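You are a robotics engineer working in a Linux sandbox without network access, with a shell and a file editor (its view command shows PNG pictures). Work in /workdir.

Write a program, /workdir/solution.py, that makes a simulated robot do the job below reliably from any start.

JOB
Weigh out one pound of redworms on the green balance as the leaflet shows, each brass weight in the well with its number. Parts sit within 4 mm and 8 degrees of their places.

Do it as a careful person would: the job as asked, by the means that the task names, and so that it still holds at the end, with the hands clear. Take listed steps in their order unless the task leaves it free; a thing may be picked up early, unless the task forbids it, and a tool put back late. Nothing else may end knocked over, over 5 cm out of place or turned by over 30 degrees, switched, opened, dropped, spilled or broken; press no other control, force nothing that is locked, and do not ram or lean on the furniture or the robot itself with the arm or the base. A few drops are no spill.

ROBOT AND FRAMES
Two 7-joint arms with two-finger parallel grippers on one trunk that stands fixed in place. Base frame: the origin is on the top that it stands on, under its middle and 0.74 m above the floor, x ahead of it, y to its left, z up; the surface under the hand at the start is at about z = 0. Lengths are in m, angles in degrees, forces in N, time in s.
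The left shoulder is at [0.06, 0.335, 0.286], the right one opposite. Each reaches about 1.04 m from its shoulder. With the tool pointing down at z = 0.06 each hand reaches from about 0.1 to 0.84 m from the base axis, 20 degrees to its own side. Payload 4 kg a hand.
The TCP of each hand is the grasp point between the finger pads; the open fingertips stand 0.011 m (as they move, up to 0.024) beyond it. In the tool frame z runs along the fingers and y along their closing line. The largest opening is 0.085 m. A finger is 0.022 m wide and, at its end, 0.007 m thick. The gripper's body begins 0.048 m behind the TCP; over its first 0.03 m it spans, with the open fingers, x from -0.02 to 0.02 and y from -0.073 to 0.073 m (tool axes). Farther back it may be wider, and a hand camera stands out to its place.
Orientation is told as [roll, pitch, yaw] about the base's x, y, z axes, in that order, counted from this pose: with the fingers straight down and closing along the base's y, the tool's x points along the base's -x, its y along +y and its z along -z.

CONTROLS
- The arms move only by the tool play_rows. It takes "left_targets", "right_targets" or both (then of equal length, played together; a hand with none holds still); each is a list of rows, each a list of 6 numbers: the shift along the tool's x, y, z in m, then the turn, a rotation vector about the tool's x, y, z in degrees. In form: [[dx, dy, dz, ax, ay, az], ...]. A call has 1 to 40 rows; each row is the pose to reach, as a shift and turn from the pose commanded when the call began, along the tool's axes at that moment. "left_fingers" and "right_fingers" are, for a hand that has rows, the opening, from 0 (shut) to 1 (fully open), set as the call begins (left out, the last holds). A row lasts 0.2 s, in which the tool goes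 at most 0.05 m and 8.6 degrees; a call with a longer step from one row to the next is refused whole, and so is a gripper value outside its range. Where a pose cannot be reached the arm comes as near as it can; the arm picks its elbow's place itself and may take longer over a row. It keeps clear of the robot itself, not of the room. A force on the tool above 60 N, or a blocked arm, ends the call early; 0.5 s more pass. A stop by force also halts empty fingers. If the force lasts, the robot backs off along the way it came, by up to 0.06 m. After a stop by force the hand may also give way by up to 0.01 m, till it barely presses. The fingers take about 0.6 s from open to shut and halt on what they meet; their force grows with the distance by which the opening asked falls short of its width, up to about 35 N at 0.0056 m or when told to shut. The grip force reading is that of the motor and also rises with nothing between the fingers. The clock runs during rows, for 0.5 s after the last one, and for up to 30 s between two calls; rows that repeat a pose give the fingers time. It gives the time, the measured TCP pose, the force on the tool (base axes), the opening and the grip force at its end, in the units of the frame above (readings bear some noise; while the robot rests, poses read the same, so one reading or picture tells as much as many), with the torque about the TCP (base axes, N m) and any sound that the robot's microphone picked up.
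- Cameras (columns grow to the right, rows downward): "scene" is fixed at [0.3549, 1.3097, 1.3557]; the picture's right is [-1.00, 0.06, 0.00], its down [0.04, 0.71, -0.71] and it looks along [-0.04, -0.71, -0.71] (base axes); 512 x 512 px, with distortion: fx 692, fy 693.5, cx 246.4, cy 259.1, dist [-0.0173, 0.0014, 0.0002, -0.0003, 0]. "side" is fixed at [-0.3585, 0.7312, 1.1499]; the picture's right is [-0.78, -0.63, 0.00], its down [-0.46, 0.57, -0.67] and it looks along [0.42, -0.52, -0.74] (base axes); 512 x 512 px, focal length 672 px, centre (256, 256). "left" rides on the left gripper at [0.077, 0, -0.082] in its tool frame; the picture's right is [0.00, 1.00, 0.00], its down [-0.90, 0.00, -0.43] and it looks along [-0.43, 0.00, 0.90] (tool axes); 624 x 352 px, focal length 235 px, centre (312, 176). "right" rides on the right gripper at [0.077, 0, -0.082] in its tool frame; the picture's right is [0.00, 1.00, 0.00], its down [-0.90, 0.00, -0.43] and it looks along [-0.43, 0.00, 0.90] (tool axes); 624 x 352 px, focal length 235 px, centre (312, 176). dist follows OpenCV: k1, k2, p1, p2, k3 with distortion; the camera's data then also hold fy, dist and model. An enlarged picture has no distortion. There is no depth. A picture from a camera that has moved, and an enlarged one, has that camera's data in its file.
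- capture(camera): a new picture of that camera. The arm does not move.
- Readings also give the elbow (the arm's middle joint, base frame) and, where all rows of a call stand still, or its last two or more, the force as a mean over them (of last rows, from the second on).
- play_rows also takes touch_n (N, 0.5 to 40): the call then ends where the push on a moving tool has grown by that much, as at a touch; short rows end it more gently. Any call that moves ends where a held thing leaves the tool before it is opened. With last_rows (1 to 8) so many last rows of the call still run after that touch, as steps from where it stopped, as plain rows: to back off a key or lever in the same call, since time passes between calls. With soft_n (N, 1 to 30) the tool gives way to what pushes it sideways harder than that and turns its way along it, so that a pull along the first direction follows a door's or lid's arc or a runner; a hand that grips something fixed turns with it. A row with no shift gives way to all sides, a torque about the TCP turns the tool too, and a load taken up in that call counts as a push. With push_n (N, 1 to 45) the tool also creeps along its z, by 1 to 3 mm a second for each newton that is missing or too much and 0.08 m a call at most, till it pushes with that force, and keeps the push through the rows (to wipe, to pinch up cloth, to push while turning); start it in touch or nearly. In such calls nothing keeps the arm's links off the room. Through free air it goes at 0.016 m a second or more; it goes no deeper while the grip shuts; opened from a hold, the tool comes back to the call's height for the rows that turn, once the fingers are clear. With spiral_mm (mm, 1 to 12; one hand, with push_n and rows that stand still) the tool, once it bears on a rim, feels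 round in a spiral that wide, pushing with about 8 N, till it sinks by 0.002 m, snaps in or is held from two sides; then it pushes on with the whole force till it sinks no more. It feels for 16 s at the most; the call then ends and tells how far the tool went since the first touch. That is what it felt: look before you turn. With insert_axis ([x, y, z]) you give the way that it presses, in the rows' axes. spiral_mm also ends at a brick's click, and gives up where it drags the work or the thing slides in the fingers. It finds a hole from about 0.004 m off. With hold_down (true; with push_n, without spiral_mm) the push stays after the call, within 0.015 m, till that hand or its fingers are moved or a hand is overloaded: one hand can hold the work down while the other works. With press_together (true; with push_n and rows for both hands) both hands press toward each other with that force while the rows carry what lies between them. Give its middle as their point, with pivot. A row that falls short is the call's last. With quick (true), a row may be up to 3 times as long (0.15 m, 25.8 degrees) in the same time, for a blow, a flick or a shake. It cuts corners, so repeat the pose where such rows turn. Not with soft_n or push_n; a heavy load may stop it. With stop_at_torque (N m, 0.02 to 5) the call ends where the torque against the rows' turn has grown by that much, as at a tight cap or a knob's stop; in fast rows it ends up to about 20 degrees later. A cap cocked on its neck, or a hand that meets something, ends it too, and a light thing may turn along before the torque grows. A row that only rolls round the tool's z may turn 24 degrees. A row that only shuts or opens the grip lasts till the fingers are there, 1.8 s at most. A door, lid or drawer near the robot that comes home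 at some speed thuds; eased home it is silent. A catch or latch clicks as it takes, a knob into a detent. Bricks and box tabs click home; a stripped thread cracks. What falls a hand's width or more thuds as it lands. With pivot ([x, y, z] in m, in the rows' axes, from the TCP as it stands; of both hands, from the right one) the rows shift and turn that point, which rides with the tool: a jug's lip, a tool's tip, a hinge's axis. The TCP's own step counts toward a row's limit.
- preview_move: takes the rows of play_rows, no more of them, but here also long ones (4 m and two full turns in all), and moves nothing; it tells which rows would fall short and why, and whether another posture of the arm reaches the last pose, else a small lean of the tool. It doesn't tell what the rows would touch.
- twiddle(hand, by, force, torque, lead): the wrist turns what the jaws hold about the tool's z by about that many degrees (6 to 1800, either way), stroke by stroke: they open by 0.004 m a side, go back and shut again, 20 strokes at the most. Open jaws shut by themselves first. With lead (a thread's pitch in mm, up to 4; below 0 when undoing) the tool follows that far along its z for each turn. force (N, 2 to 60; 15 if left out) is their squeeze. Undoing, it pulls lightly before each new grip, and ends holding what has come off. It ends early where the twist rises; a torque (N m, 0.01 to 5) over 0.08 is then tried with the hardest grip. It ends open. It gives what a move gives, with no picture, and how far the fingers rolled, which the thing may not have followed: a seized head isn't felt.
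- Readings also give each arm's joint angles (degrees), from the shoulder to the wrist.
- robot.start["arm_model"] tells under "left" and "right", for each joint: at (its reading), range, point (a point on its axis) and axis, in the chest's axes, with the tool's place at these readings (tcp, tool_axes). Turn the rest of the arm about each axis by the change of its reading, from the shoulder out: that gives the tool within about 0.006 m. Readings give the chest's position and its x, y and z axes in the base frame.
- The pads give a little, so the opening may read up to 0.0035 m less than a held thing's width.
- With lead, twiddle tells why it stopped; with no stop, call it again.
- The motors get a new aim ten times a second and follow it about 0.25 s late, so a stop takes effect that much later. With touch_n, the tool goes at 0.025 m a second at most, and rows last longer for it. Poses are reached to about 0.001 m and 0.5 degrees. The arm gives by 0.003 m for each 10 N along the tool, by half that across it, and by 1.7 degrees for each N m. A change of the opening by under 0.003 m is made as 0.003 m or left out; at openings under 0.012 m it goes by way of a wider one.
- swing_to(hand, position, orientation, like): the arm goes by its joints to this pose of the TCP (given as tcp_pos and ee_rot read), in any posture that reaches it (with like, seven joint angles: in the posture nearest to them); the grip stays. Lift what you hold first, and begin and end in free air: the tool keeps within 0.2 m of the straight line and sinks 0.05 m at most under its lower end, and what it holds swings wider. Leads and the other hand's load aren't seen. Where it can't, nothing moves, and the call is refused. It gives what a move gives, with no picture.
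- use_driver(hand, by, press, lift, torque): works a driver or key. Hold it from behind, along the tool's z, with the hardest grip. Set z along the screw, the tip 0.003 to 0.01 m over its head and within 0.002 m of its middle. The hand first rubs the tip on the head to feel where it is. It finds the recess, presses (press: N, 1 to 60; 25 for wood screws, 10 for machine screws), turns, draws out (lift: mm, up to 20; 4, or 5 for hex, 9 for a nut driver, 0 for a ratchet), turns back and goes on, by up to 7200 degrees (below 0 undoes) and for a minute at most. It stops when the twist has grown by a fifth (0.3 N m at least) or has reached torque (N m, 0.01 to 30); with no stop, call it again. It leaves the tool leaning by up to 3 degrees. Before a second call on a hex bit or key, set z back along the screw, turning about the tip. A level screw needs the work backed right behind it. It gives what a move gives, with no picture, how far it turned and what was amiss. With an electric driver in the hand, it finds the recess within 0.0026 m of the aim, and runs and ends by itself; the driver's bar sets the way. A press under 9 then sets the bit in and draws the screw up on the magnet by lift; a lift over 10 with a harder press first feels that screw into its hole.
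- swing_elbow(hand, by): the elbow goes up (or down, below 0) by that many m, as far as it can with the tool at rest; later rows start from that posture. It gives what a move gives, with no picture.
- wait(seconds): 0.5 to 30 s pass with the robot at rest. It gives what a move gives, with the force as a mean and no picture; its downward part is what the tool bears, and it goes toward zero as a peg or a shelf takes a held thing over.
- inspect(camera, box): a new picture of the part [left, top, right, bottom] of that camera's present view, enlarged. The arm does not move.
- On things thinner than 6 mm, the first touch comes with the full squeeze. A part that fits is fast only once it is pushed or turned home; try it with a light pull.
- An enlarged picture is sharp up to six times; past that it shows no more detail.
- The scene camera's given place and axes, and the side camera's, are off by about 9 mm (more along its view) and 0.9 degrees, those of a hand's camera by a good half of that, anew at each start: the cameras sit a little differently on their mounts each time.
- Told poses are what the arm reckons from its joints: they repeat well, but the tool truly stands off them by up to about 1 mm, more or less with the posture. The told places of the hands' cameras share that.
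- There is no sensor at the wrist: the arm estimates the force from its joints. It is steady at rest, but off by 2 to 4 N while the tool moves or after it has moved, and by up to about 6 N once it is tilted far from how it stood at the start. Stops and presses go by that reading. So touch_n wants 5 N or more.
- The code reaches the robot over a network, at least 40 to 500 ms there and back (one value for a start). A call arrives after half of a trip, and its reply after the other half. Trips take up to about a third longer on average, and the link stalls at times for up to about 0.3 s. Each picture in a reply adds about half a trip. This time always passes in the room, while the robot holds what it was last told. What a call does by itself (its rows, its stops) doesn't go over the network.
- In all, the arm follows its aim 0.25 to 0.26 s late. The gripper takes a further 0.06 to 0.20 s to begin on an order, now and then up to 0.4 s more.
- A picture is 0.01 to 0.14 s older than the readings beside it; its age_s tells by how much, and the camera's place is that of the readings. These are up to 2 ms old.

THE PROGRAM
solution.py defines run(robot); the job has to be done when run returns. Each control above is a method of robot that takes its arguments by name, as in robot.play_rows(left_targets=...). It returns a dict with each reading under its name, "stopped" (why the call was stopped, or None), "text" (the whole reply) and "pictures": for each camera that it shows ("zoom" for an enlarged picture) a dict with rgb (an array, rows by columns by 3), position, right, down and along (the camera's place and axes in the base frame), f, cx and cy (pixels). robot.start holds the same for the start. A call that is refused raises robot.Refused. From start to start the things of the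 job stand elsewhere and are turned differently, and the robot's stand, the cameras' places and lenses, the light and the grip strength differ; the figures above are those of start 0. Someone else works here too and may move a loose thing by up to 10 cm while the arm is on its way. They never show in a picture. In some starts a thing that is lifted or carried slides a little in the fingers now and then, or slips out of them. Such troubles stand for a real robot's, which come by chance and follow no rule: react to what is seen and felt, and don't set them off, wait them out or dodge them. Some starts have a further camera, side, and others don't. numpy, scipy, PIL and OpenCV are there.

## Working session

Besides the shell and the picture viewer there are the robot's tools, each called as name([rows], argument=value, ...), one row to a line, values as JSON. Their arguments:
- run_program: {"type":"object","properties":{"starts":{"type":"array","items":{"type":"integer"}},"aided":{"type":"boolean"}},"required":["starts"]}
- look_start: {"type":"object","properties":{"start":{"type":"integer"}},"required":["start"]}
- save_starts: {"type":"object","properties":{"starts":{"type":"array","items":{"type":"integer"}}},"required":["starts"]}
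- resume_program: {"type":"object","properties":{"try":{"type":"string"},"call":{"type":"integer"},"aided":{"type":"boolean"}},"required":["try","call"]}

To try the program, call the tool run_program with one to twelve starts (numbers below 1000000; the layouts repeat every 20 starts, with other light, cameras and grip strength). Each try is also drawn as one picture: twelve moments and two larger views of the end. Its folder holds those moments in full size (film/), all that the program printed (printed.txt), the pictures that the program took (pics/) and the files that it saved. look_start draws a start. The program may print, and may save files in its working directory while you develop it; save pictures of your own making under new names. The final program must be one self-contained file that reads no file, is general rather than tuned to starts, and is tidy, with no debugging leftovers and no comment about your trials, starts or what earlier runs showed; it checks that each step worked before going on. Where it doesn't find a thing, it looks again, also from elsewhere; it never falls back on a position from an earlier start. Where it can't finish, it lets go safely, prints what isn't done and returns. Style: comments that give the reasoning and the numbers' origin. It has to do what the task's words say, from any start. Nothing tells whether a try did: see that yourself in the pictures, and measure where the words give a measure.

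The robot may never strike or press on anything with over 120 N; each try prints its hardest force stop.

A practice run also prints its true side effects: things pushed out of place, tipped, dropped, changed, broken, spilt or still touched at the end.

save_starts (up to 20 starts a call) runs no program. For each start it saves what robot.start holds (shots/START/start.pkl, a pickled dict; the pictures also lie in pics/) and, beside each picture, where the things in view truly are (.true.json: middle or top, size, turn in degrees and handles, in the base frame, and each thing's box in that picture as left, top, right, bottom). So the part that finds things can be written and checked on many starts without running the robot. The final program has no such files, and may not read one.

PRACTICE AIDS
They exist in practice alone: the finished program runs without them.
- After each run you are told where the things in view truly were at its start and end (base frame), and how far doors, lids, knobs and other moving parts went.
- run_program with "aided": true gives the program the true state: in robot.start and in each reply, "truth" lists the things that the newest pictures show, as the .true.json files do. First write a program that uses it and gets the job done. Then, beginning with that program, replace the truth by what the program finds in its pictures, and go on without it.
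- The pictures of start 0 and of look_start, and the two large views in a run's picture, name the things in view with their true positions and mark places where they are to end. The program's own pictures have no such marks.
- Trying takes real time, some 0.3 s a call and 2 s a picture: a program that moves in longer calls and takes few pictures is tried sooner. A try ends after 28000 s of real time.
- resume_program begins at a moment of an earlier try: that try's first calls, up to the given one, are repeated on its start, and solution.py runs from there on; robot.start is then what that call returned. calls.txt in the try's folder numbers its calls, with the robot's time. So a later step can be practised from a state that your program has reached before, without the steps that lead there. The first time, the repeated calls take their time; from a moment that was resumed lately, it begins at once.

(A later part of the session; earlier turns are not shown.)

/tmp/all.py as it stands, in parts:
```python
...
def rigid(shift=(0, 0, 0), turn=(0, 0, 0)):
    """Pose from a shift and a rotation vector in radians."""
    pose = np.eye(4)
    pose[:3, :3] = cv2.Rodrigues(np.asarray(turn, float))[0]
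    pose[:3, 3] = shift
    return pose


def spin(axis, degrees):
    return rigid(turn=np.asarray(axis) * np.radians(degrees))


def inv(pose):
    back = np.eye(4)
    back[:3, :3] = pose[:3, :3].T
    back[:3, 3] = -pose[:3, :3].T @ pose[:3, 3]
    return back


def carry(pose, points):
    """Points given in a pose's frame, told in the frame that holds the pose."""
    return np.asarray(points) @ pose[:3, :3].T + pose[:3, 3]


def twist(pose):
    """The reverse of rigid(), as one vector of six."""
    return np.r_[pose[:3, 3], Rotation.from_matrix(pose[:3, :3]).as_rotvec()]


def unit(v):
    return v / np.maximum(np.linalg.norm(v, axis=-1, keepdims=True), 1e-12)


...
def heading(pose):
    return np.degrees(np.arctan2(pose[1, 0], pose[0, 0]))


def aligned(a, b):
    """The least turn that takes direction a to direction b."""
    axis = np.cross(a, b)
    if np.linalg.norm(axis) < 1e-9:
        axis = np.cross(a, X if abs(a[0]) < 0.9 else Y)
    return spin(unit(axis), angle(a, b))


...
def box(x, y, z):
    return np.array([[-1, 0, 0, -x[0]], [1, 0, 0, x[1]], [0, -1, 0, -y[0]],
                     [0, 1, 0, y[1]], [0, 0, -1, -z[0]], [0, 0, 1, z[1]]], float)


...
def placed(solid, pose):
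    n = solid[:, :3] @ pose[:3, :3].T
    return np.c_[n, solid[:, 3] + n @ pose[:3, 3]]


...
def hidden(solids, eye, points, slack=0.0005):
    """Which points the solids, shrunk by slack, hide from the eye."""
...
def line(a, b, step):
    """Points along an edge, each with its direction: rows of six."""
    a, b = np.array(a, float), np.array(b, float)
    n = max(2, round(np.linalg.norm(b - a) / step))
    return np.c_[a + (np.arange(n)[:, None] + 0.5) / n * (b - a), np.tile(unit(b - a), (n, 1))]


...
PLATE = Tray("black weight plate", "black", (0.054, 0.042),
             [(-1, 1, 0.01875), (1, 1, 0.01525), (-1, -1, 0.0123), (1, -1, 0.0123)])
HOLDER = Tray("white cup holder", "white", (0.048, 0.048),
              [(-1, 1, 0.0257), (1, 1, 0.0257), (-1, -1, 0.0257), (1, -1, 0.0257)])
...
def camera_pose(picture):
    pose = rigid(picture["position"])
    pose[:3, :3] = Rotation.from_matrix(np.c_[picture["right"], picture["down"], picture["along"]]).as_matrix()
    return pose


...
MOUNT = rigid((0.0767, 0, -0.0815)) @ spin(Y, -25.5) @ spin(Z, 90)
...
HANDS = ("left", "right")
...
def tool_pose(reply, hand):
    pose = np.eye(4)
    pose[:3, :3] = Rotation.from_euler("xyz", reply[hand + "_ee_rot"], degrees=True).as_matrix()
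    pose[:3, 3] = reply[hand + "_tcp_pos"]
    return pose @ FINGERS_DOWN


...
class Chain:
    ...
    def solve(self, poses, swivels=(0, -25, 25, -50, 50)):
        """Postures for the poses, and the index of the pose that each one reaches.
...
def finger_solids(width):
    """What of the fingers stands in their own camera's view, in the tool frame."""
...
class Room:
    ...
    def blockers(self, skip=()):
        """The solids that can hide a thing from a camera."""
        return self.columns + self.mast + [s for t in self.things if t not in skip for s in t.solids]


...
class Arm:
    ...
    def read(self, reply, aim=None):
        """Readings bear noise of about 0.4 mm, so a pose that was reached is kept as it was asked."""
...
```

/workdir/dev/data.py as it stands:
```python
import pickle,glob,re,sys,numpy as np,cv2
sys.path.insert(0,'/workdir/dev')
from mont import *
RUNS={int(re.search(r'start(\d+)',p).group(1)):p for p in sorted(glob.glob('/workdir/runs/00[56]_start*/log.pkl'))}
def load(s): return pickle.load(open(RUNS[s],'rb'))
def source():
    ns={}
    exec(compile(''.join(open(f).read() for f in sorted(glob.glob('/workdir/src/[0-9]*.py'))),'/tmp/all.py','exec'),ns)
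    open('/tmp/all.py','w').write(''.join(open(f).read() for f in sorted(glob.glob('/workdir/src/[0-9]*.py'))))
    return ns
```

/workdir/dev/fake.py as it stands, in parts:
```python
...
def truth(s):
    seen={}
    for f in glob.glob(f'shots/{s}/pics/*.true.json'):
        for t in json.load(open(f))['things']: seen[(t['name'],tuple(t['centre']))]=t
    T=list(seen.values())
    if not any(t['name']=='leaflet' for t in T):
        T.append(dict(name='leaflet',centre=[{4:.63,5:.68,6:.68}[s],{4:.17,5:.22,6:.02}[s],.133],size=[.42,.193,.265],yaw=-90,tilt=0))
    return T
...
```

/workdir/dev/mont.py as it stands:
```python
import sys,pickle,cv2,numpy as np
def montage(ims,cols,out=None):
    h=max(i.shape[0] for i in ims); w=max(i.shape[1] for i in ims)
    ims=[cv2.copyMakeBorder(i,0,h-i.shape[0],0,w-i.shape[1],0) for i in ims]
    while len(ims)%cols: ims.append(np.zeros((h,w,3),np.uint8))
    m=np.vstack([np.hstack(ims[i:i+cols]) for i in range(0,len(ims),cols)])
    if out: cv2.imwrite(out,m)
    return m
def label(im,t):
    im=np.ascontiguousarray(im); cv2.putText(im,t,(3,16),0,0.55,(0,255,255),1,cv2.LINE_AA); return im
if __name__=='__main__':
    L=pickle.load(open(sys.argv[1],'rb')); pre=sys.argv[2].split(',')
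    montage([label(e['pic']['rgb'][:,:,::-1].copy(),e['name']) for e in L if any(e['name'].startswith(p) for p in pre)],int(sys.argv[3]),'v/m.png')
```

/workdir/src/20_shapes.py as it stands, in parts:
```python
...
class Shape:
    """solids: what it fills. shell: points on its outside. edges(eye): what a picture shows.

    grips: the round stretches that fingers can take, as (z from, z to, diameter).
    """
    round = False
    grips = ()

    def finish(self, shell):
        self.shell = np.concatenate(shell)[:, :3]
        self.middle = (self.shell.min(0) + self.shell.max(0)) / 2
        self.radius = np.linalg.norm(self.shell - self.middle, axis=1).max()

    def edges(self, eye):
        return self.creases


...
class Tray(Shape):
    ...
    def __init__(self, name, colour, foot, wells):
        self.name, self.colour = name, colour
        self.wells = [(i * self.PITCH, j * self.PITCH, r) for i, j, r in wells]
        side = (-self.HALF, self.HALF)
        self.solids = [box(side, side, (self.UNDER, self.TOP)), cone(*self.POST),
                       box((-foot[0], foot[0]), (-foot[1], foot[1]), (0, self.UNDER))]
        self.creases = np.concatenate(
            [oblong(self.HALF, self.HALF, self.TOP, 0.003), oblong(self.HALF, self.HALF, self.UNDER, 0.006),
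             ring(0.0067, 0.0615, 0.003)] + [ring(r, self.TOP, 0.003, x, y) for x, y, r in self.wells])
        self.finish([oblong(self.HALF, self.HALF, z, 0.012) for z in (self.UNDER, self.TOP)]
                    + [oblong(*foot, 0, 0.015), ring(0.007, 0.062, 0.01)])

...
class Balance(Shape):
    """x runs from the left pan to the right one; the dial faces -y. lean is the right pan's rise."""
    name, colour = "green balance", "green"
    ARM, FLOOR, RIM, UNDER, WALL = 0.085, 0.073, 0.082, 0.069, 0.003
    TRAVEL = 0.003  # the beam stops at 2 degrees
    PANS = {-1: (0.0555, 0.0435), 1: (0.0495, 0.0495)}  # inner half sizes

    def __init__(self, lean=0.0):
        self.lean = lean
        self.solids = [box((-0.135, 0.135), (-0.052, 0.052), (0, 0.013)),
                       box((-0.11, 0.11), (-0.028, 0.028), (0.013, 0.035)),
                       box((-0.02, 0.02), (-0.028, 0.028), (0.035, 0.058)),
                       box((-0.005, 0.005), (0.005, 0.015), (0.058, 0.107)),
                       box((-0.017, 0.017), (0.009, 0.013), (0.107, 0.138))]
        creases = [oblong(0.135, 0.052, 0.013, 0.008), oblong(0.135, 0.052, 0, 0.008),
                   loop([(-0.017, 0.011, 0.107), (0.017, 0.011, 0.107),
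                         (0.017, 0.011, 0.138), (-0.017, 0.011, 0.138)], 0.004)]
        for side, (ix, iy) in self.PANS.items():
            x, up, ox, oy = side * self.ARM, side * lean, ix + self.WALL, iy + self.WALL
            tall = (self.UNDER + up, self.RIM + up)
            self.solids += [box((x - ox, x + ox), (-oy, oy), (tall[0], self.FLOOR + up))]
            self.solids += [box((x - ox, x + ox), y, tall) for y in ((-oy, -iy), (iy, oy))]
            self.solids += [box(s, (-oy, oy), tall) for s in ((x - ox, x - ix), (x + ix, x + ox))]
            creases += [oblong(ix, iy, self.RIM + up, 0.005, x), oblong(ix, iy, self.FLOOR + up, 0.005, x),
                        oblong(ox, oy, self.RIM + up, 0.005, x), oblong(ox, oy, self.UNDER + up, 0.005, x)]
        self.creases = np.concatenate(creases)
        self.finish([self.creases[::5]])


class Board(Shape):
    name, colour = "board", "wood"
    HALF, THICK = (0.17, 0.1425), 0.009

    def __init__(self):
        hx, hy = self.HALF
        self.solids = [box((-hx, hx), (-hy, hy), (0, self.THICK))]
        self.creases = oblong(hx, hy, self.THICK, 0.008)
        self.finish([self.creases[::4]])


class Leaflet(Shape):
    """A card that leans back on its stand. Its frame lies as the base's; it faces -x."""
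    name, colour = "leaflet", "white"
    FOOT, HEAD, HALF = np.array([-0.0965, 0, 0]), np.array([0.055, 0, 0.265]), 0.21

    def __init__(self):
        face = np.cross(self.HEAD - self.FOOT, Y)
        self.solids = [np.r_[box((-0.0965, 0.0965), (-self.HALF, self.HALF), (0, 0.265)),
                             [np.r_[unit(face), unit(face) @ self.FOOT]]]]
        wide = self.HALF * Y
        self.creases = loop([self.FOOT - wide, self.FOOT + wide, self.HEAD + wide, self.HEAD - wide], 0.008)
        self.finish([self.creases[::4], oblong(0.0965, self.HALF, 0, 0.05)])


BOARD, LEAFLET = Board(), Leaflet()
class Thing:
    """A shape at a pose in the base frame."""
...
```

```bash
cd /workdir && cat >> dev/data.py <<'E'
def true_things(ns,T):
    o=[]
    for t in T:
        n=t['name']; sh={'eight':ns['EIGHT'],'four ':ns['FOUR'],'two o':ns['TWO'],'redwo':ns['CUP'],'black':ns['PLATE'],'white':ns['HOLDER'],'green':ns['Balance'](),'leafl':ns['LEAFLET'],'weigh':ns['BOARD'],'porti':ns['BOARD']}.get(n[:5])
        if sh is None: continue
        c=np.array(t['centre']); yaw=t['yaw']+(90 if sh in(ns['LEAFLET'],ns['BOARD']) else 0)
        th=ns['Thing'](sh,ns['rigid'](c-[0,0,t['size'][2]/2])@ns['spin'](ns['Z'],yaw)); th.truth=t
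        o.append(th)
    return o
E
cat > /tmp/t2.py <<'E'
import sys; sys.path.insert(0,'/workdir/dev')
from data import *
ns=source(); globals().update(ns)
np.set_printoptions(precision=2,suppress=True,linewidth=200)
P={k:[] for k in('brass','red','wood','green','white','black','table')}
def proj(p,pts):
    c=carry(inv(camera_pose(p)),pts); return c[:,:2]/c[:,2:]*p['f']+[p['cx']-.5,p['cy']-.5],c[:,2]
rng=np.random.default_rng(0)
for s in RUNS:
    D=load(s); T=true_things(ns,D['known'])
    for e in D['log']:
        p=e['pic']; a=np.log(cv2.GaussianBlur(p['rgb'].astype(np.float32),(0,0),0.7)+4)
        if e['name'].startswith('survey0'):
            b=a[::3,::3].reshape(-1,3); u,v=b[:,0]-b[:,1],b[:,2]-b[:,1]
            ok=(b[:,1]>np.log(70))&(b[:,1]<np.log(215))&(u-v<0.45); wb={**globals().get('wb',{}),e['hand']:np.array([np.median(u[ok]),0,np.median(v[ok])])}
        a=a-wb[e['hand']]
        eye=camera_pose(p)[:3,3]
        for t in T:
            if t.truth['tilt']>5: continue
            c=t.shape.colour
            if c=='brass': pts=np.c_[rng.normal(0,.003,(30,2)),rng.uniform(.004,.02,30)]
            elif c=='red': pts=np.c_[rng.normal(0,.007,(30,2)),np.full(30,.058)]
            elif c=='wood': pts=np.c_[rng.uniform(-.13,.13,(30,2)),np.full(30,.009)]
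            elif c=='green': pts=np.c_[rng.uniform(-.12,.12,60),rng.choice([-.04,.04],60),np.full(60,.0135)]
            elif t.shape in(PLATE,HOLDER): pts=np.c_[rng.uniform(-.055,.055,(30,2)),np.full(30,.024)]
            else: continue
            w=carry(t.pose,pts); uv,z=proj(p,w)
            ok=(z>0)&(uv[:,0]>2)&(uv[:,0]<620)&(uv[:,1]>2)&(uv[:,1]<348)
            ok&=~hidden([x for o in T if o is not t or c=='green' for x in o.solids],eye,w,-.004 if c!='green' else 0)&~hidden(finger_solids(.085),MOUNT[:3,3],carry(inv(e['T']),w),-.003)
            ij=uv[ok].round().astype(int); P[c].append(a[ij[:,1],ij[:,0]])
im=np.full((800,1100,3),255,np.uint8)
col=dict(brass=(0,160,200),red=(0,0,255),wood=(255,0,255),green=(0,160,0),white=(255,150,0),black=(0,0,0))
for k,c in col.items():
    a=np.concatenate(P[k]); u,v=a[:,0]-a[:,1],a[:,1]-a[:,2]
    print(k,len(a),np.percentile(u,[2,10,50,90,98]),np.percentile(v,[2,10,50,90,98]),np.percentile(np.exp(a[:,1]),[2,10,50,90,98]).round())
    for x,y in list(zip(u,v))[::max(1,len(u)//5000)]: cv2.circle(im,(int(450+x*450),int(700-y*300)),1,c,-1)
for x in np.arange(-1,1.5,.2): cv2.line(im,(int(450+x*450),0),(int(450+x*450),800),(200,200,200)); cv2.putText(im,f'{x:.1f}',(int(450+x*450),790),0,.4,0)
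for y in np.arange(-.2,2.3,.2): cv2.line(im,(0,int(700-y*300)),(1100,int(700-y*300)),(200,200,200)); cv2.putText(im,f'{y:.1f}',(0,int(700-y*300)),0,.4,0)
cv2.imwrite('v/a.png',im)
E
python3 /tmp/t2.py
```

```text
brass 9249 [-0.09  0.03  0.25  0.47  0.69] [-0.02  0.23  0.93  1.66  1.92] [ 28.  49. 106. 210. 257.]
red 7138 [0.4  0.5  0.62 0.85 1.04] [0.03 0.07 0.16 0.3  0.4 ] [ 23.  44.  83. 114. 135.]
wood 3984 [0.05 0.11 0.13 0.16 0.18] [0.15 0.17 0.21 0.28 0.36] [ 91. 122. 156. 196. 224.]
green 3854 [-0.65 -0.55 -0.33 -0.06  0.  ] [-0.05 -0.    0.22  0.36  0.46] [ 15.  24.  63. 129. 190.]
white 2397 [-0.09  0.    0.02  0.03  0.04] [-0.05 -0.03 -0.01  0.01  0.05] [109. 135. 180. 221. 252.]
black 2309 [-0.    0.02  0.07  0.13  0.19] [-0.06 -0.04  0.02  0.1   0.18] [ 12.  24.  51. 119. 164.]
```

View /workdir/v/a.png

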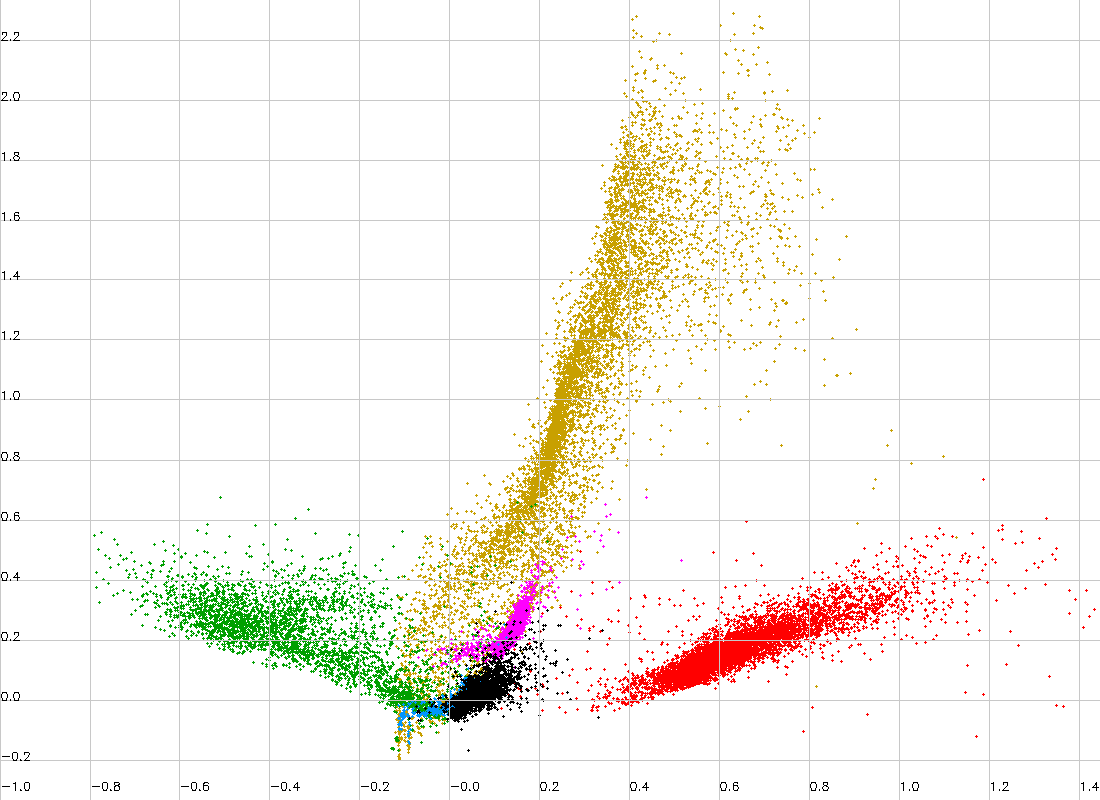

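```bash
cd /workdir
cat > src/30_camera.py <<'E'
# ----------------------------------------------------------------------------
# Pictures
# ----------------------------------------------------------------------------
def camera_pose(picture):
    pose = rigid(picture["position"])
    pose[:3, :3] = Rotation.from_matrix(np.c_[picture["right"], picture["down"], picture["along"]]).as_matrix()
    return pose


def ramp(value, low, high):
    return np.clip((value - low) / (high - low), 0, 1)


def sample(image, uv):
    """The image's values at pixel places; zero outside it."""
    flat = np.asarray(uv, np.float32).reshape(-1, 2)
    padded = np.resize(flat, (len(flat) // 1000 + 1, 1000, 2))  # remap wants a map of modest sides
    values = cv2.remap(image, padded, None, cv2.INTER_LINEAR).reshape(-1, *image.shape[2:])
    return values[:len(flat)].reshape(*np.shape(uv)[:-1], *image.shape[2:])


def chroma(rgb):
    """log(red / green), log(green / blue) and the green level. The 4 keeps grain in the dark down."""
    r, g, b = cv2.split(cv2.GaussianBlur(rgb, (0, 0), 0.7) + 4)
    return np.log(r / g), np.log(g / b), g


class Camera:
    """A hand's camera: where it is said to sit on the tool, how far that is off, and its colour cast."""
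    # The mounts are off by "a good half" of 9 mm and 0.9 degrees, more along the view.
    DOUBT = np.r_[0.003, 0.003, 0.005, np.radians([0.4, 0.4, 0.4])]

    def __init__(self, start, hand):
        picture = start["pictures"][hand]
        self.told = inv(tool_pose(start, hand)) @ camera_pose(picture)
        self.f, self.centre = picture["f"], np.array([picture["cx"], picture["cy"]])
        self.size = np.array(picture["rgb"].shape[1::-1])
        self.error = np.eye(4)
        self.cast = (0.0, 0.0)

    @property
    def mount(self):
        return self.told @ self.error

    def balance_white(self, views):
        """The bench is grey and fills more of the pictures than anything else does."""
        u, v, g = (np.concatenate([c[::3, ::3].ravel() for c in channel])
                   for channel in zip(*(chroma(view.rgb) for view in views)))
        pale = (g > 70) & (g < 215) & (u + v < 0.45)
        count, us, vs = np.histogram2d(u[pale], v[pale], 70, [[-0.3, 0.4], [-0.3, 0.4]])
        i, j = np.unravel_index(cv2.GaussianBlur(count, (0, 0), 1.5).argmax(), count.shape)
        self.cast = (float(us[i]) + 0.005, float(vs[j]) + 0.005)


class View:
    """A picture with the pose from which it was taken."""
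    # The tool stands off its told pose by up to 1 mm, differently in each posture.
    DOUBT = np.r_[0.0004, 0.0004, 0.0004, np.radians([0.07, 0.07, 0.07])]

    def __init__(self, camera, picture, width):
        self.camera, self.rgb = camera, picture["rgb"].astype(np.float32)
        self.f, self.centre = picture["f"], np.array([picture["cx"], picture["cy"]]) - 0.5
        self.size = np.array(self.rgb.shape[1::-1])
        self.told, self.error = camera_pose(picture), np.eye(4)
        self.tool = self.told @ inv(camera.told)
        self.fingers = [placed(solid, self.tool) for solid in finger_solids(width)]

    @property
    def pose(self):
        return self.told @ self.camera.error @ self.error

    @property
    def eye(self):
        return self.pose[:3, 3]

    def project(self, points):
        """Pixel places. What lies behind the camera lands far outside the picture."""
        seen = carry(inv(self.pose), points)
        return np.clip(seen[..., :2] / np.maximum(seen[..., 2:], 1e-4) * self.f + self.centre, -2e4, 2e4)

    def inside(self, uv, margin=0):
        return ((uv >= margin) & (uv <= self.size - 1 - margin)).all(-1)

    def scale(self, point):
        """Pixels to the metre at that point."""
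        return self.f / max(carry(inv(self.pose), point)[2], 0.02)

    def colour(self, name):
        """How much each pixel looks like that stuff, from 0 to 1.

        Against the grey bench, in (u, v) of chroma(): the boards lie at (0.14, 0.23), brass
        from (0, 0.4) to (0.5, 2), worms from (0.4, 0) to (1.2, 0.5), the balance at (-0.4, 0.25).
        """
        u, v, g = chroma(self.rgb)
        u, v = u - self.camera.cast[0], v - self.camera.cast[1]
        if name == "brass":
            return ramp(v - u, 0.25, 0.45) * ramp(u + np.minimum(g, 150) / 600, 0.08, 0.16)
        if name == "red":
            return ramp(u - v, 0.12, 0.3)
        if name == "green":
            return ramp(-u, 0.15, 0.3) * ramp(-u - v, -0.2, -0.05)
        wood = ramp(u + v, 0.15, 0.25) * ramp(-np.abs(v - u - 0.12), -0.3, -0.2) * ramp(g, 40, 70)
        if name == "wood":
            return wood
        # Black and white are told by their level against the pale surfaces round about.
        pale = ramp(g, 50, 80) * ramp(-np.abs(v - u), -0.3, -0.2)
        small = cv2.resize(np.dstack([g * pale, pale]), None, fx=0.125, fy=0.125, interpolation=cv2.INTER_AREA)
        small = cv2.GaussianBlur(small, (0, 0), 8)
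        level = g / cv2.resize(small[..., 0] / (small[..., 1] + 1e-6) + 1, tuple(self.size))
        grey = ramp(-np.hypot(u, v), -0.3, -0.18)
        return grey * ramp(-level, -0.7, -0.5) if name == "black" else grey * (1 - wood) * ramp(level, 0.95, 1.15)

    def covered(self, solids, grow=0.0):
        """The pixels on whose rays the solids lie, each grown by that much."""
        step = 4
        j, i = np.meshgrid(*(np.arange(step / 2 - 0.5, n, step) for n in self.size))
        rays = np.c_[(np.c_[j.ravel(), i.ravel()] - self.centre) / self.f, np.ones(i.size)]
        mask = hidden(solids, self.eye, carry(self.pose, 2 * rays), -grow).reshape(i.shape)
        return cv2.resize(mask.astype(np.float32), tuple(self.size))

E
cat > src/60_fit.py <<'E'
# ----------------------------------------------------------------------------
# Fitting a shape's edges to pictures
# ----------------------------------------------------------------------------
def doubt(across, up, lean, turn):
    """How far a pose may be off: metres in and out of the thing's own plane, then degrees."""
    return np.r_[across, across, up, np.radians([lean, lean, turn])] + 1e-6


def visible_edges(thing, view, blockers):
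    """The thing's edge points that the view can show, in the thing's frame."""
    eye = carry(inv(thing.pose), view.eye)
    edges = thing.shape.edges(eye)
    points = carry(thing.pose, edges[:, :3])
    keep = view.inside(view.project(points), 4) & ~hidden(thing.shape.solids, eye, edges[:, :3], 0.0003)
    keep[keep] = ~hidden(view.fingers + blockers, view.eye, points[keep], -0.001)
    return edges[keep]


def project_edges(view, pose, edges):
    """Each edge point's pixel place, and the direction across the edge there."""
    uv = view.project(carry(pose, edges[:, :3]))
    along = unit(view.project(carry(pose, edges[:, :3] + 1e-4 * edges[:, 3:])) - uv)
    return uv, along[:, ::-1] * [1, -1]


def nearest_edges(view, uv, across, reach):
    """Searches across each edge point for a step in colour, within about reach pixels.

    Returns the step's offset in pixels and how sure it is, from 0 to 1. A change of hue counts
    more than one of brightness, which may be a shadow's. Steps that run on at the
    neighbouring points count more than those that don't, such as a worm's.
    """
    n = int(2.5 * reach) + 3
    steps = np.arange(-n, n + 1)
    along = across[:, ::-1] * [-1, 1]
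    places = uv[:, None] + steps[:, None] * across[:, None]
    profile = np.mean([sample(view.rgb, np.clip(places + k * along[:, None], 0, view.size - 1))
                       for k in (-3, -1, 1, 3)], 0)
    change, middle = (profile[:, 2:] - profile[:, :-2]) / 2, profile[:, 1:-1] + 10
    bright = (change * unit(middle)).sum(2)
    slope = np.sqrt(bright ** 2 + 6 * np.maximum((change ** 2).sum(2) - bright ** 2, 0))
    a, b, c = slope[:, :-2], slope[:, 1:-1], slope[:, 2:]
    offset = steps[2:-2] + np.clip(0.5 * (a - c) / np.minimum(a - 2 * b + c, -1e-6), -0.5, 0.5)
    contrast = b / (middle[:, 1:-1].mean(2) + 20)
    sure = ((b >= a) & (b > c)) * contrast ** 2 / (contrast ** 2 + 0.05 ** 2)
    best = (sure * np.exp(-0.5 * (offset / reach) ** 2)).argmax(1)
    rows = np.arange(len(uv))
    return offset[rows, best], sure[rows, best]


def fit(sights, doubts, reach, blockers=lambda thing: [], calibrate=False):
    """Moves things until their edges lie on those in the pictures (robust Gauss-Newton).

    sights: pairs of a thing and a view of it. doubts: for each thing, the spread of its pose
    in its own frame. reach: how far off the edges may be at first, in metres. Each view's pose
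    may give a little, and with calibrate the cameras' mounts do too.
    Returns for each sight the share of the visible edges that were found.
    """
    views = list(dict.fromkeys(view for _, view in sights))
    cameras = list(dict.fromkeys(view.camera for view in views)) if calibrate else []
    # With one view, its own error is left in the thing's pose, as a hand that moves on from there needs it.
    loose = views if len(views) > 1 else []
    for view in views:
        view.error = np.eye(4)
    owners = [*doubts, *loose, *cameras]
    slot = {owner: np.arange(6 * i, 6 * i + 6) for i, owner in enumerate(owners)}
    stiffness = np.concatenate([doubts[o] if o in doubts else o.DOUBT for o in owners]) ** -2.0
    first = {thing: thing.pose for thing in doubts}
    found = []
    for stage, share in enumerate((1, 1, 0.7, 0.5, 0.35, 0.25, 0.15, 0.1, 0, 0, 0)):
        if stage in (0, 4, 8):
            edges = [visible_edges(thing, view, blockers(thing)) for thing, view in sights]
        moved = np.concatenate([twist(inv(first[o]) @ o.pose if o in doubts else o.error) for o in owners])
        matrix, pull, found = np.diag(stiffness), -stiffness * moved, []
        for (thing, view), points in zip(sights, edges):
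            if len(points) < 6:
                found.append(0.0)
                continue
            scale = view.scale(thing.middle)
            # In the end edges are held to 0.25 mm, the shapes' own accuracy, or to a pixel.
            close = max(1.0, 0.00025 * scale)
            width = max(close, share * reach * scale)
            uv, across = project_edges(view, thing.pose, points)
            offset, sure = nearest_edges(view, uv, across, width)
            found.append(float(np.mean(ramp(sure, 0.1, 0.5) * np.exp(-0.5 * (offset / close) ** 2))))
            # How each offset changes with a twist of the thing, and with one of the camera.
            local = inv(view.pose) @ thing.pose
            seen = carry(local, points[:, :3])
            rate = np.c_[across, -(across * seen[:, :2]).sum(1) / seen[:, 2]] * view.f / seen[:, 2:]
            own = rate @ local[:3, :3]
            blocks = [(thing, np.c_[own, np.cross(points[:, :3], own)])]
            blocks += [(o, -np.c_[rate, np.cross(seen, rate)]) for o in (view, view.camera) if o in slot]
            index = np.concatenate([slot[o] for o, _ in blocks])
            jac = np.concatenate([block for _, block in blocks], 1)
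            # Neighbouring points share their errors, so a sight counts as 60 points at the most.
            weight = sure / (1 + (offset / width) ** 2) ** 2 / (0.4 * width) ** 2 * min(1, 60 / len(points))
            matrix[np.ix_(index, index)] += jac.T @ (jac * weight[:, None])
            pull[index] += jac.T @ (weight * offset)
        step = np.linalg.solve(matrix, pull)
        for owner in owners:
            change = rigid(*step[slot[owner]].reshape(2, 3))
            if owner in doubts:
                owner.pose = owner.pose @ change
            else:
                owner.error = owner.error @ change
    return np.array(found)

E
cat > dev/vis.py <<'E'
import sys,time; sys.path.insert(0,'/workdir/dev')
from data import *
ns=source(); globals().update({k:v for k,v in ns.items() if not k.startswith('__')})
np.set_printoptions(precision=2,suppress=True,linewidth=200)
def session(s):
    D=load(s); st=pickle.load(open(f'/workdir/shots/{s%20}/start.pkl','rb'))
    cams={h:Camera(st,h) for h in HANDS}
    V=[]
    for e in D['log']:
        v=View(cams[e['hand']],e['pic'],e['width']); v.name=e['name']; v.hand=e['hand']; v.t=e['t']; v.T=e['T']; V.append(v)
    for h in HANDS: cams[h].balance_white([v for v in V if v.hand==h and v.name.startswith('survey')])
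    return st,cams,V,true_things(ns,D['known'])
def draw(view,things,zoom=1,text='',col=(0,255,0)):
    im=cv2.resize(view.rgb[:,:,::-1].astype(np.uint8),None,fx=zoom,fy=zoom,interpolation=cv2.INTER_CUBIC)
    for t in things:
        e=visible_edges(t,view,[])
        for u in view.project(carry(t.pose,e[:,:3])): cv2.circle(im,tuple((((u+.5)*zoom-.5)*16).round().astype(int)),12,col,-1,cv2.LINE_AA,4)
    return label(im,text)
E
cat > /tmp/t3.py <<'E'
import sys; sys.path.insert(0,'/workdir/dev')
from vis import *
ims=[]
for s,idx in ((14,(0,3,7)),(4,(2,4,6)),(3,(1,4,7)),(17,(2,3,8))):
    st,cams,V,T=session(s)
    for i in idx:
        v=V[i]; im=np.full(v.rgb.shape,128,np.float32)
        for k,c in dict(wood=(150,190,220),black=(0,0,0),white=(255,255,255),green=(0,200,0),red=(0,0,255),brass=(0,255,255)).items():
            m=v.colour(k)[...,None]; im=im*(1-m)+m*c
        m=v.covered(v.fingers,.002)[...,None]*.5; im=im*(1-m)+m*(255,0,0)
        ims.append(label(im.astype(np.uint8),f'{s} {i}'))
montage(ims,3,'v/a.png')
E
python3 /tmp/t3.py
```

```text
(no output)
```

View /workdir/v/a.png

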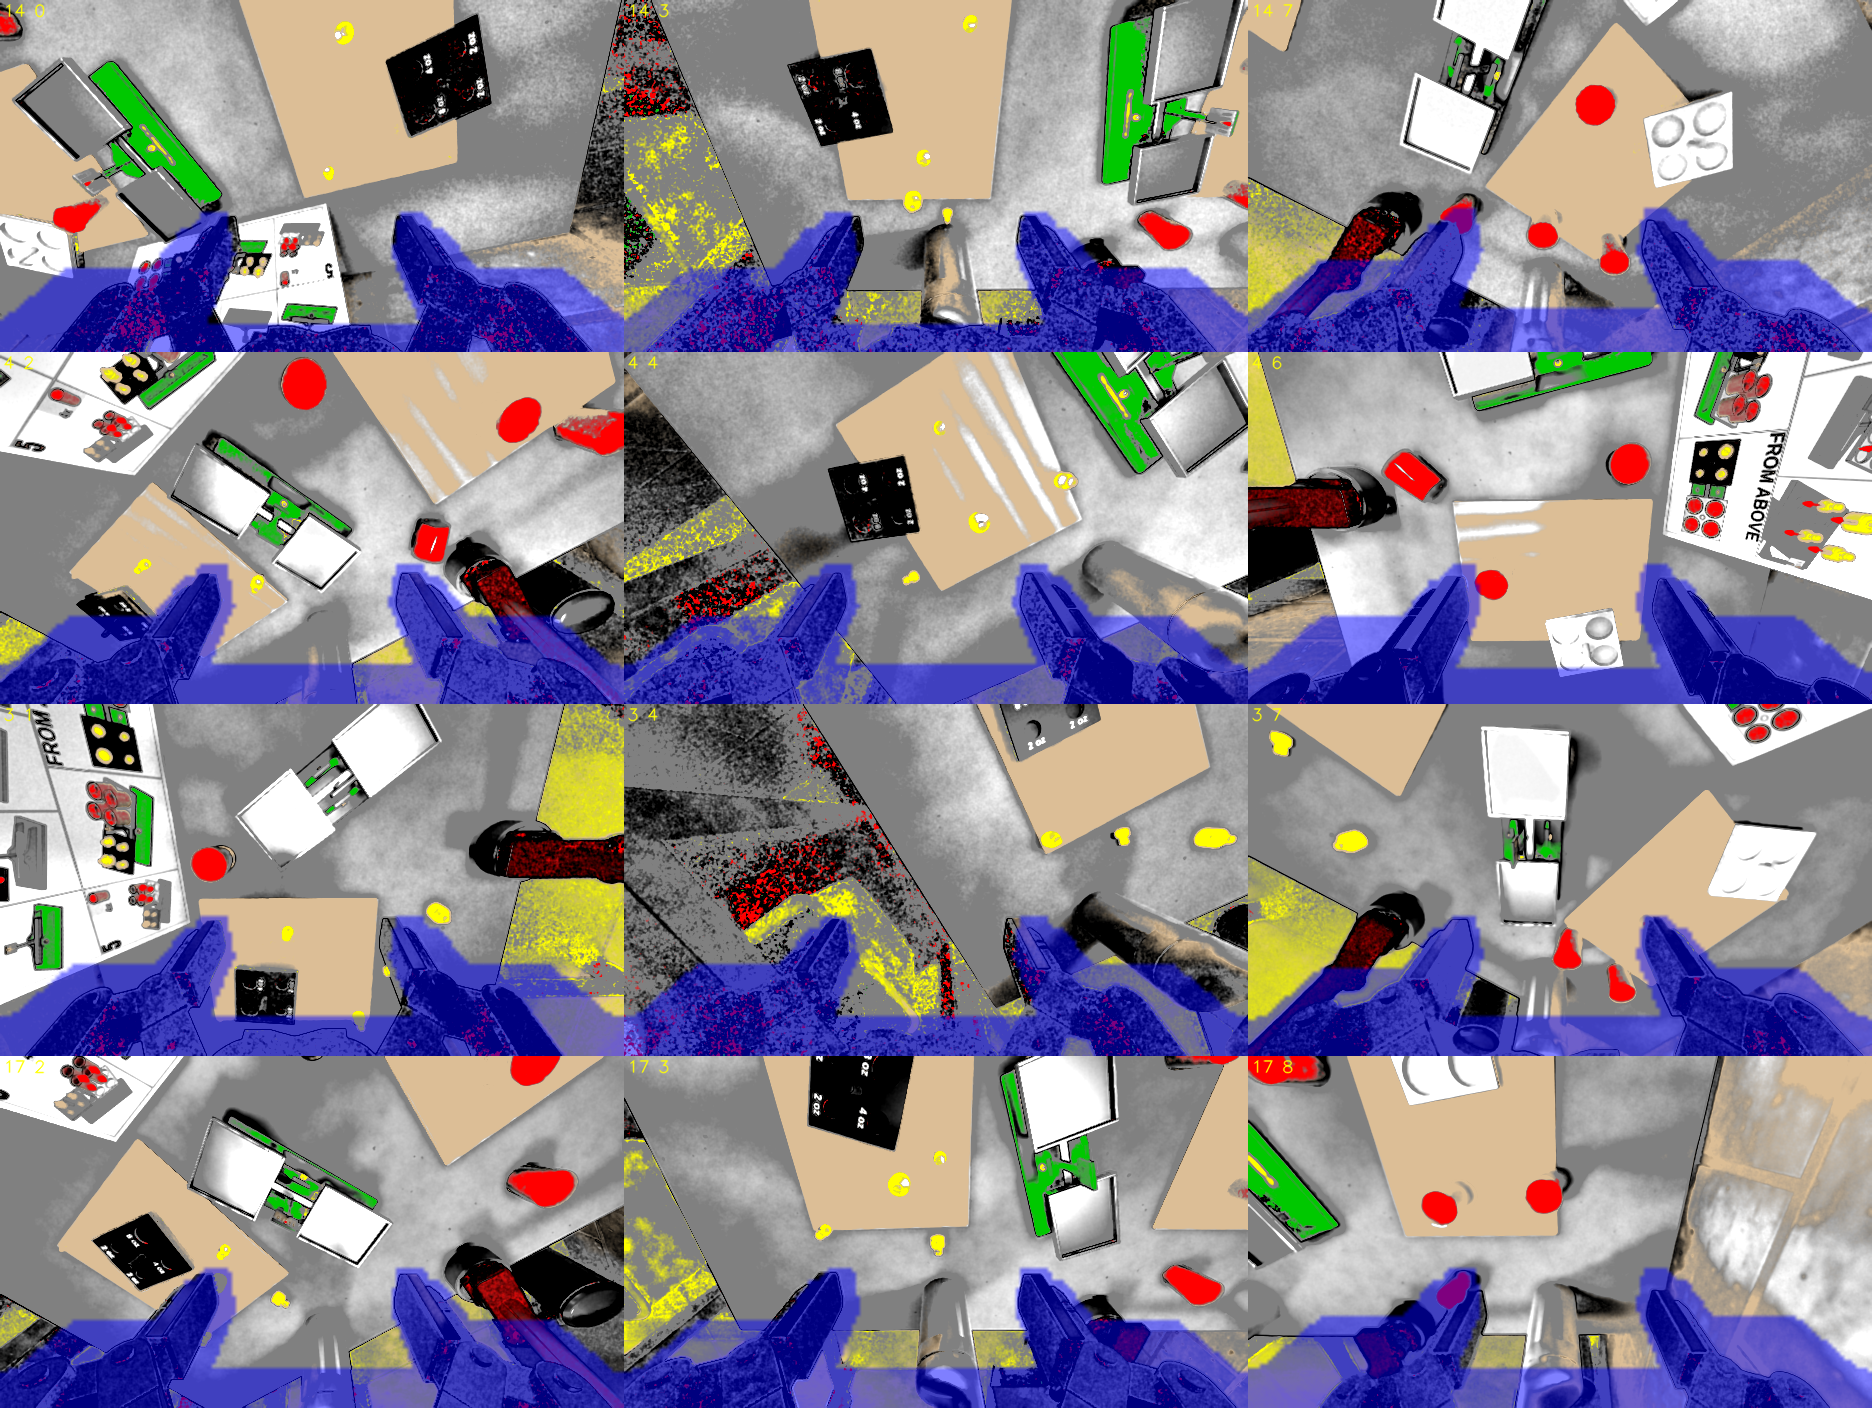

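```bash
cd /workdir && python3 - <<'E'
import re
p='src/30_camera.py'; s=open(p).read()
s=s.replace("""return ramp(v - u, 0.25, 0.45) * ramp(u + np.minimum(g, 150) / 600, 0.08, 0.16)""","""return ramp(v - u, 0.25, 0.45) * ramp(u + (g / 400) ** 2, 0.04, 0.12)""")
s=s.replace("""return ramp(u - v, 0.12, 0.3)
""","""return ramp(u - v, 0.12, 0.3) * ramp(u, 0.15, 0.3) * ramp(g * np.exp(u), 20, 35)
""")
open(p,'w').write(s)
p='src/20_shapes.py'; s=open(p).read()
s=s.replace('''    grips: the round stretches that fingers can take, as (z from, z to, diameter).
''','''    grips: the round stretches that fingers can take, as (z from, z to, diameter).
    face: the plane, as a pose, whose edges are searched for in the first pictures.
''')
s=s.replace('''        self.name, self.colour = name, colour
        self.wells''','''        self.name, self.colour, self.face = name, colour, rigid(self.TOP * Z)
        self.wells''')
s=s.replace('''        self.lean = lean
''','''        self.lean, self.face = lean, rigid(self.RIM * Z)
''')
s=s.replace('''        hx, hy = self.HALF
''','''        hx, hy = self.HALF
        self.face = rigid(self.THICK * Z)
''')
s=s.replace('''        face = np.cross(self.HEAD - self.FOOT, Y)
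        self.solids = [np.r_[box((-0.0965, 0.0965), (-self.HALF, self.HALF), (0, 0.265)),
                             [np.r_[unit(face), unit(face) @ self.FOOT]]]]
''','''        front = unit(np.cross(self.HEAD - self.FOOT, Y))
        self.face = rigid((self.FOOT + self.HEAD) / 2) @ aligned(Z, front)
        self.solids = [np.r_[box((-0.0965, 0.0965), (-self.HALF, self.HALF), (0, 0.265)),
                             [np.r_[front, front @ self.FOOT]]]]
''')
open(p,'w').write(s)
E
cat > src/65_search.py <<'E'
# ----------------------------------------------------------------------------
# Searching pictures for things whose pose is not known
# ----------------------------------------------------------------------------
def search_face(shape, views, frame, xs, ys, turns, known=()):
    """Slides and turns a shape's face in its own plane to where the pictures show its edges.

    frame: the shape's pose at no shift. xs, ys: the spans of shift. Returns (score, pose).
    The pictures are laid on that plane, where edges that truly lie in it coincide. An edge's
    direction is kept as a complex number with the angle doubled, so its sign does not matter.
    """
    cell = 0.002
    edges = shape.creases
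    points, along = carry(inv(shape.face), edges[:, :3]), edges[:, 3:] @ shape.face[:3, :3]
    flat = np.abs(points[:, 2]) < 0.001
    points, along = points[flat, :2] @ [1, 1j], along[flat, :2] @ [1, 1j]
    n = int(np.abs(points).max() / cell) + 2
    gx, gy = (np.arange(round(a / cell) - n, round(b / cell) + n + 1) * cell for a, b in (xs, ys))
    plane = frame @ shape.face
    grid = carry(plane, np.dstack([*np.meshgrid(gx, gy), np.zeros((len(gy), len(gx)))]))
    field, tint, count = 0j, 0.0, 0.5
    for view in views:
        uv = view.project(grid)
        free = sample(1 - view.covered(view.fingers + [s for t in known for s in t.solids], 0.002), uv)
        free = cv2.erode(free, np.ones((5, 5)))
        flat_rgb = np.log(sample(cv2.GaussianBlur(view.rgb, (0, 0), max(0.5, view.f / 1000)), uv) + 15)
        slope = cv2.Sobel(flat_rgb, -1, 0, 1) - 1j * cv2.Sobel(flat_rgb, -1, 1, 0)
        doubled = (slope ** 2).mean(2)
        field = field + free * doubled / (np.abs(doubled) + 0.3 ** 2)
        tint, count = tint + free * sample(view.colour(shape.tint), uv), count + free
    field = cv2.GaussianBlur(np.dstack([field.real / count, field.imag / count, tint / count]), (0, 0), 1.3)
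    best = (-1, frame)
    for turn in turns:
        turning = np.exp(1j * np.radians(turn))
        ij = np.round(np.c_[(points * turning).real, (points * turning).imag] / cell).astype(np.int32) + n
        doubled = (along * turning) ** 2 / len(points)
        kernel = np.zeros((2 * n + 1, 2 * n + 1, 3))
        cv2.fillConvexPoly(kernel, cv2.convexHull(ij), (0, 0, 1))
        kernel *= 0.15 / kernel.sum()  # the colour inside only tips the scale
        np.add.at(kernel, (ij[:, 1], ij[:, 0]), np.c_[doubled.real, doubled.imag, 0 * doubled.real])
        score = cv2.matchTemplate(field.astype(np.float32), kernel.astype(np.float32), cv2.TM_CCORR)
        i, j = np.unravel_index(score.argmax(), score.shape)
        if score[i, j] > best[0]:
            best = (float(score[i, j]), plane @ rigid((gx[j + n], gy[i + n], 0)) @ spin(Z, turn) @ inv(shape.face))
    return best

E
sed -i 's/    name, colour = "green balance", "green"/    name, colour, tint = "green balance", "green", "white"/; s/    name, colour = "board", "wood"/    name, colour, tint = "board", "wood", "wood"/; s/    name, colour = "leaflet", "white"/    name, colour, tint = "leaflet", "white", "white"/; s/self.name, self.colour, self.face = name, colour, rigid/self.name, self.colour, self.tint, self.face = name, colour, colour, rigid/' src/20_shapes.py
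cat > /tmp/t4.py <<'E'
import sys; sys.path.insert(0,'/workdir/dev')
from vis import *
def err(p,t,per):
    d=(p[:3,3]-t.pose[:3,3])*1e3; return f'{np.hypot(*d[:2]):4.0f}mm {(heading(p)-heading(t.pose)+per/2)%per-per/2:4.0f}d'
for s in RUNS:
    st,cams,V,T=session(s); S=[v for v in V if v.name.startswith('survey')]
    tr=lambda f:[t for t in T if f(t.shape)]
    t0=time.time()
    r=[search_face(LEAFLET,S,rigid((x,0,0)),(0,0),(-.25,.4),[0]) for x in np.arange(.56,.76,.012)]
    sc,p=max(r,key=lambda a:a[0]); leaf=Thing(LEAFLET,p); o=f'{s:2} leaf {sc:.2f} {err(p,tr(lambda h:h is LEAFLET)[0],360)}'
    t1=time.time()
    sc,p=search_face(Balance(),S,np.eye(4),(.12,.55),(-.35,.45),range(0,360,4),[leaf]); bal=Thing(Balance(),p); o+=f' | bal {sc:.2f} {err(p,tr(lambda h:isinstance(h,Balance))[0],360)}'
    t2=time.time()
    K=[leaf,bal]
    for sh in (HOLDER,PLATE):
        sc,p=search_face(sh,S,rigid(.007*Z),(.05,.65),(-.65,.8),range(0,90,5),K); K.append(Thing(sh,p)); o+=f' | {sh.colour} {sc:.2f} {err(p,tr(lambda h:h is sh)[0],90)}'
        sc,p=search_face(sh,S,rigid(.007*Z),(.05,.65),(-.65,.8),range(0,90,5),K); o+=f' ({sc:.2f})'
    t3=time.time()
    for k in range(2):
        sc,p=search_face(BOARD,S,np.eye(4),(.2,.55),(-.55,.65),range(-30,31,2),K); K.append(Thing(BOARD,p)); o+=f' | brd {sc:.2f} '+err(p,min(tr(lambda h:h is BOARD),key=lambda t:abs(t.pose[1,3]-p[1,3])),180)
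    print(o, np.diff([t0,t1,t2,t3,time.time()]).round())
E
timeout 550 python3 /tmp/t4.py
```

```text
 0 leaf 0.20    4mm    0d | bal 0.31    3mm    3d | white 0.37    4mm    0d (0.23) | black 0.32    0mm   -1d (0.14) | brd 0.36    9mm    1d | brd 0.31    6mm    1d [11.  7. 13.  8.]
14 leaf 0.26    6mm    0d | bal 0.37    6mm   -1d | white 0.41    4mm    2d (0.22) | black 0.33    6mm    0d (0.17) | brd 0.37    5mm    0d | brd 0.32    7mm    0d [10.  7. 14.  9.]
10 leaf 0.23    7mm    0d | bal 0.29    8mm   -2d | white 0.36    1mm   -0d (0.19) | black 0.30   10mm   -0d (0.14) | brd 0.36   13mm   -1d | brd 0.26    5mm    0d [10.  7. 13.  8.]
11 leaf 0.22    2mm    0d | bal 0.41    3mm   -0d | white 0.41    4mm   -2d (0.25) | black 0.42    3mm    2d (0.19) | brd 0.43    1mm    0d | brd 0.40    5mm    1d [10.  7. 13.  8.]
12 leaf 0.22    3mm   -1d | bal 0.40    4mm    1d | white 0.44    4mm   -2d (0.24) | black 0.39    7mm   -1d (0.17) | brd 0.35    5mm    0d | brd 0.31    4mm   -1d [10.  7. 14. 12.]
16 leaf 0.26    4mm    0d | bal 0.46    4mm    0d | white 0.48    4mm    1d (0.26) | black 0.42    6mm    2d (0.11) | brd 0.42    6mm   -1d | brd 0.41    4mm    0d [13.  8. 17. 11.]
17 leaf 0.23    6mm    0d | bal 0.40    5mm   -1d | white 0.42    6mm   -4d (0.23) | black 0.41    8mm    1d (0.12) | brd 0.45    6mm    0d | brd 0.36    5mm    0d [14.  9. 15. 11.]
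18 leaf 0.26    4mm    0d | bal 0.43    5mm   -2d | white 0.38    5mm    2d (0.23) | black 0.41    4mm   -2d (0.18) | brd 0.42    4mm    0d | brd 0.30    5mm    0d [14.  8. 15.  9.]
 3 leaf 0.25    2mm   -1d | bal 0.36    6mm   -1d | white 0.41    9mm    1d (0.23) | black 0.32    4mm    0d (0.16) | brd 0.37    1mm   -2d | brd 0.34   11mm    2d [11.  8. 16. 11.]
 4 leaf 0.29    4mm    1d | bal 0.51    3mm   -1d | white 0.47    1mm   -3d (0.27) | black 0.43    3mm   -1d (0.12) | brd 0.43    0mm   -1d | brd 0.43    2mm    0d [16. 10. 18. 12.]
 6 leaf 0.26    2mm    0d | bal 0.41    3mm   -1d | white 0.49    3mm    0d (0.23) | black 0.36    1mm   -1d (0.17) | brd 0.38    4mm    0d | brd 0.36    4mm    0d [15.  9. 15.  9.]
 9 leaf 0.22   14mm    0d | bal 0.42    4mm    0d | white 0.39   11mm   -4d (0.20) | black 0.34   10mm   -3d (0.18) | brd 0.37    7mm    0d | brd 0.30    9mm    0d [12.  8. 15. 10.]
```

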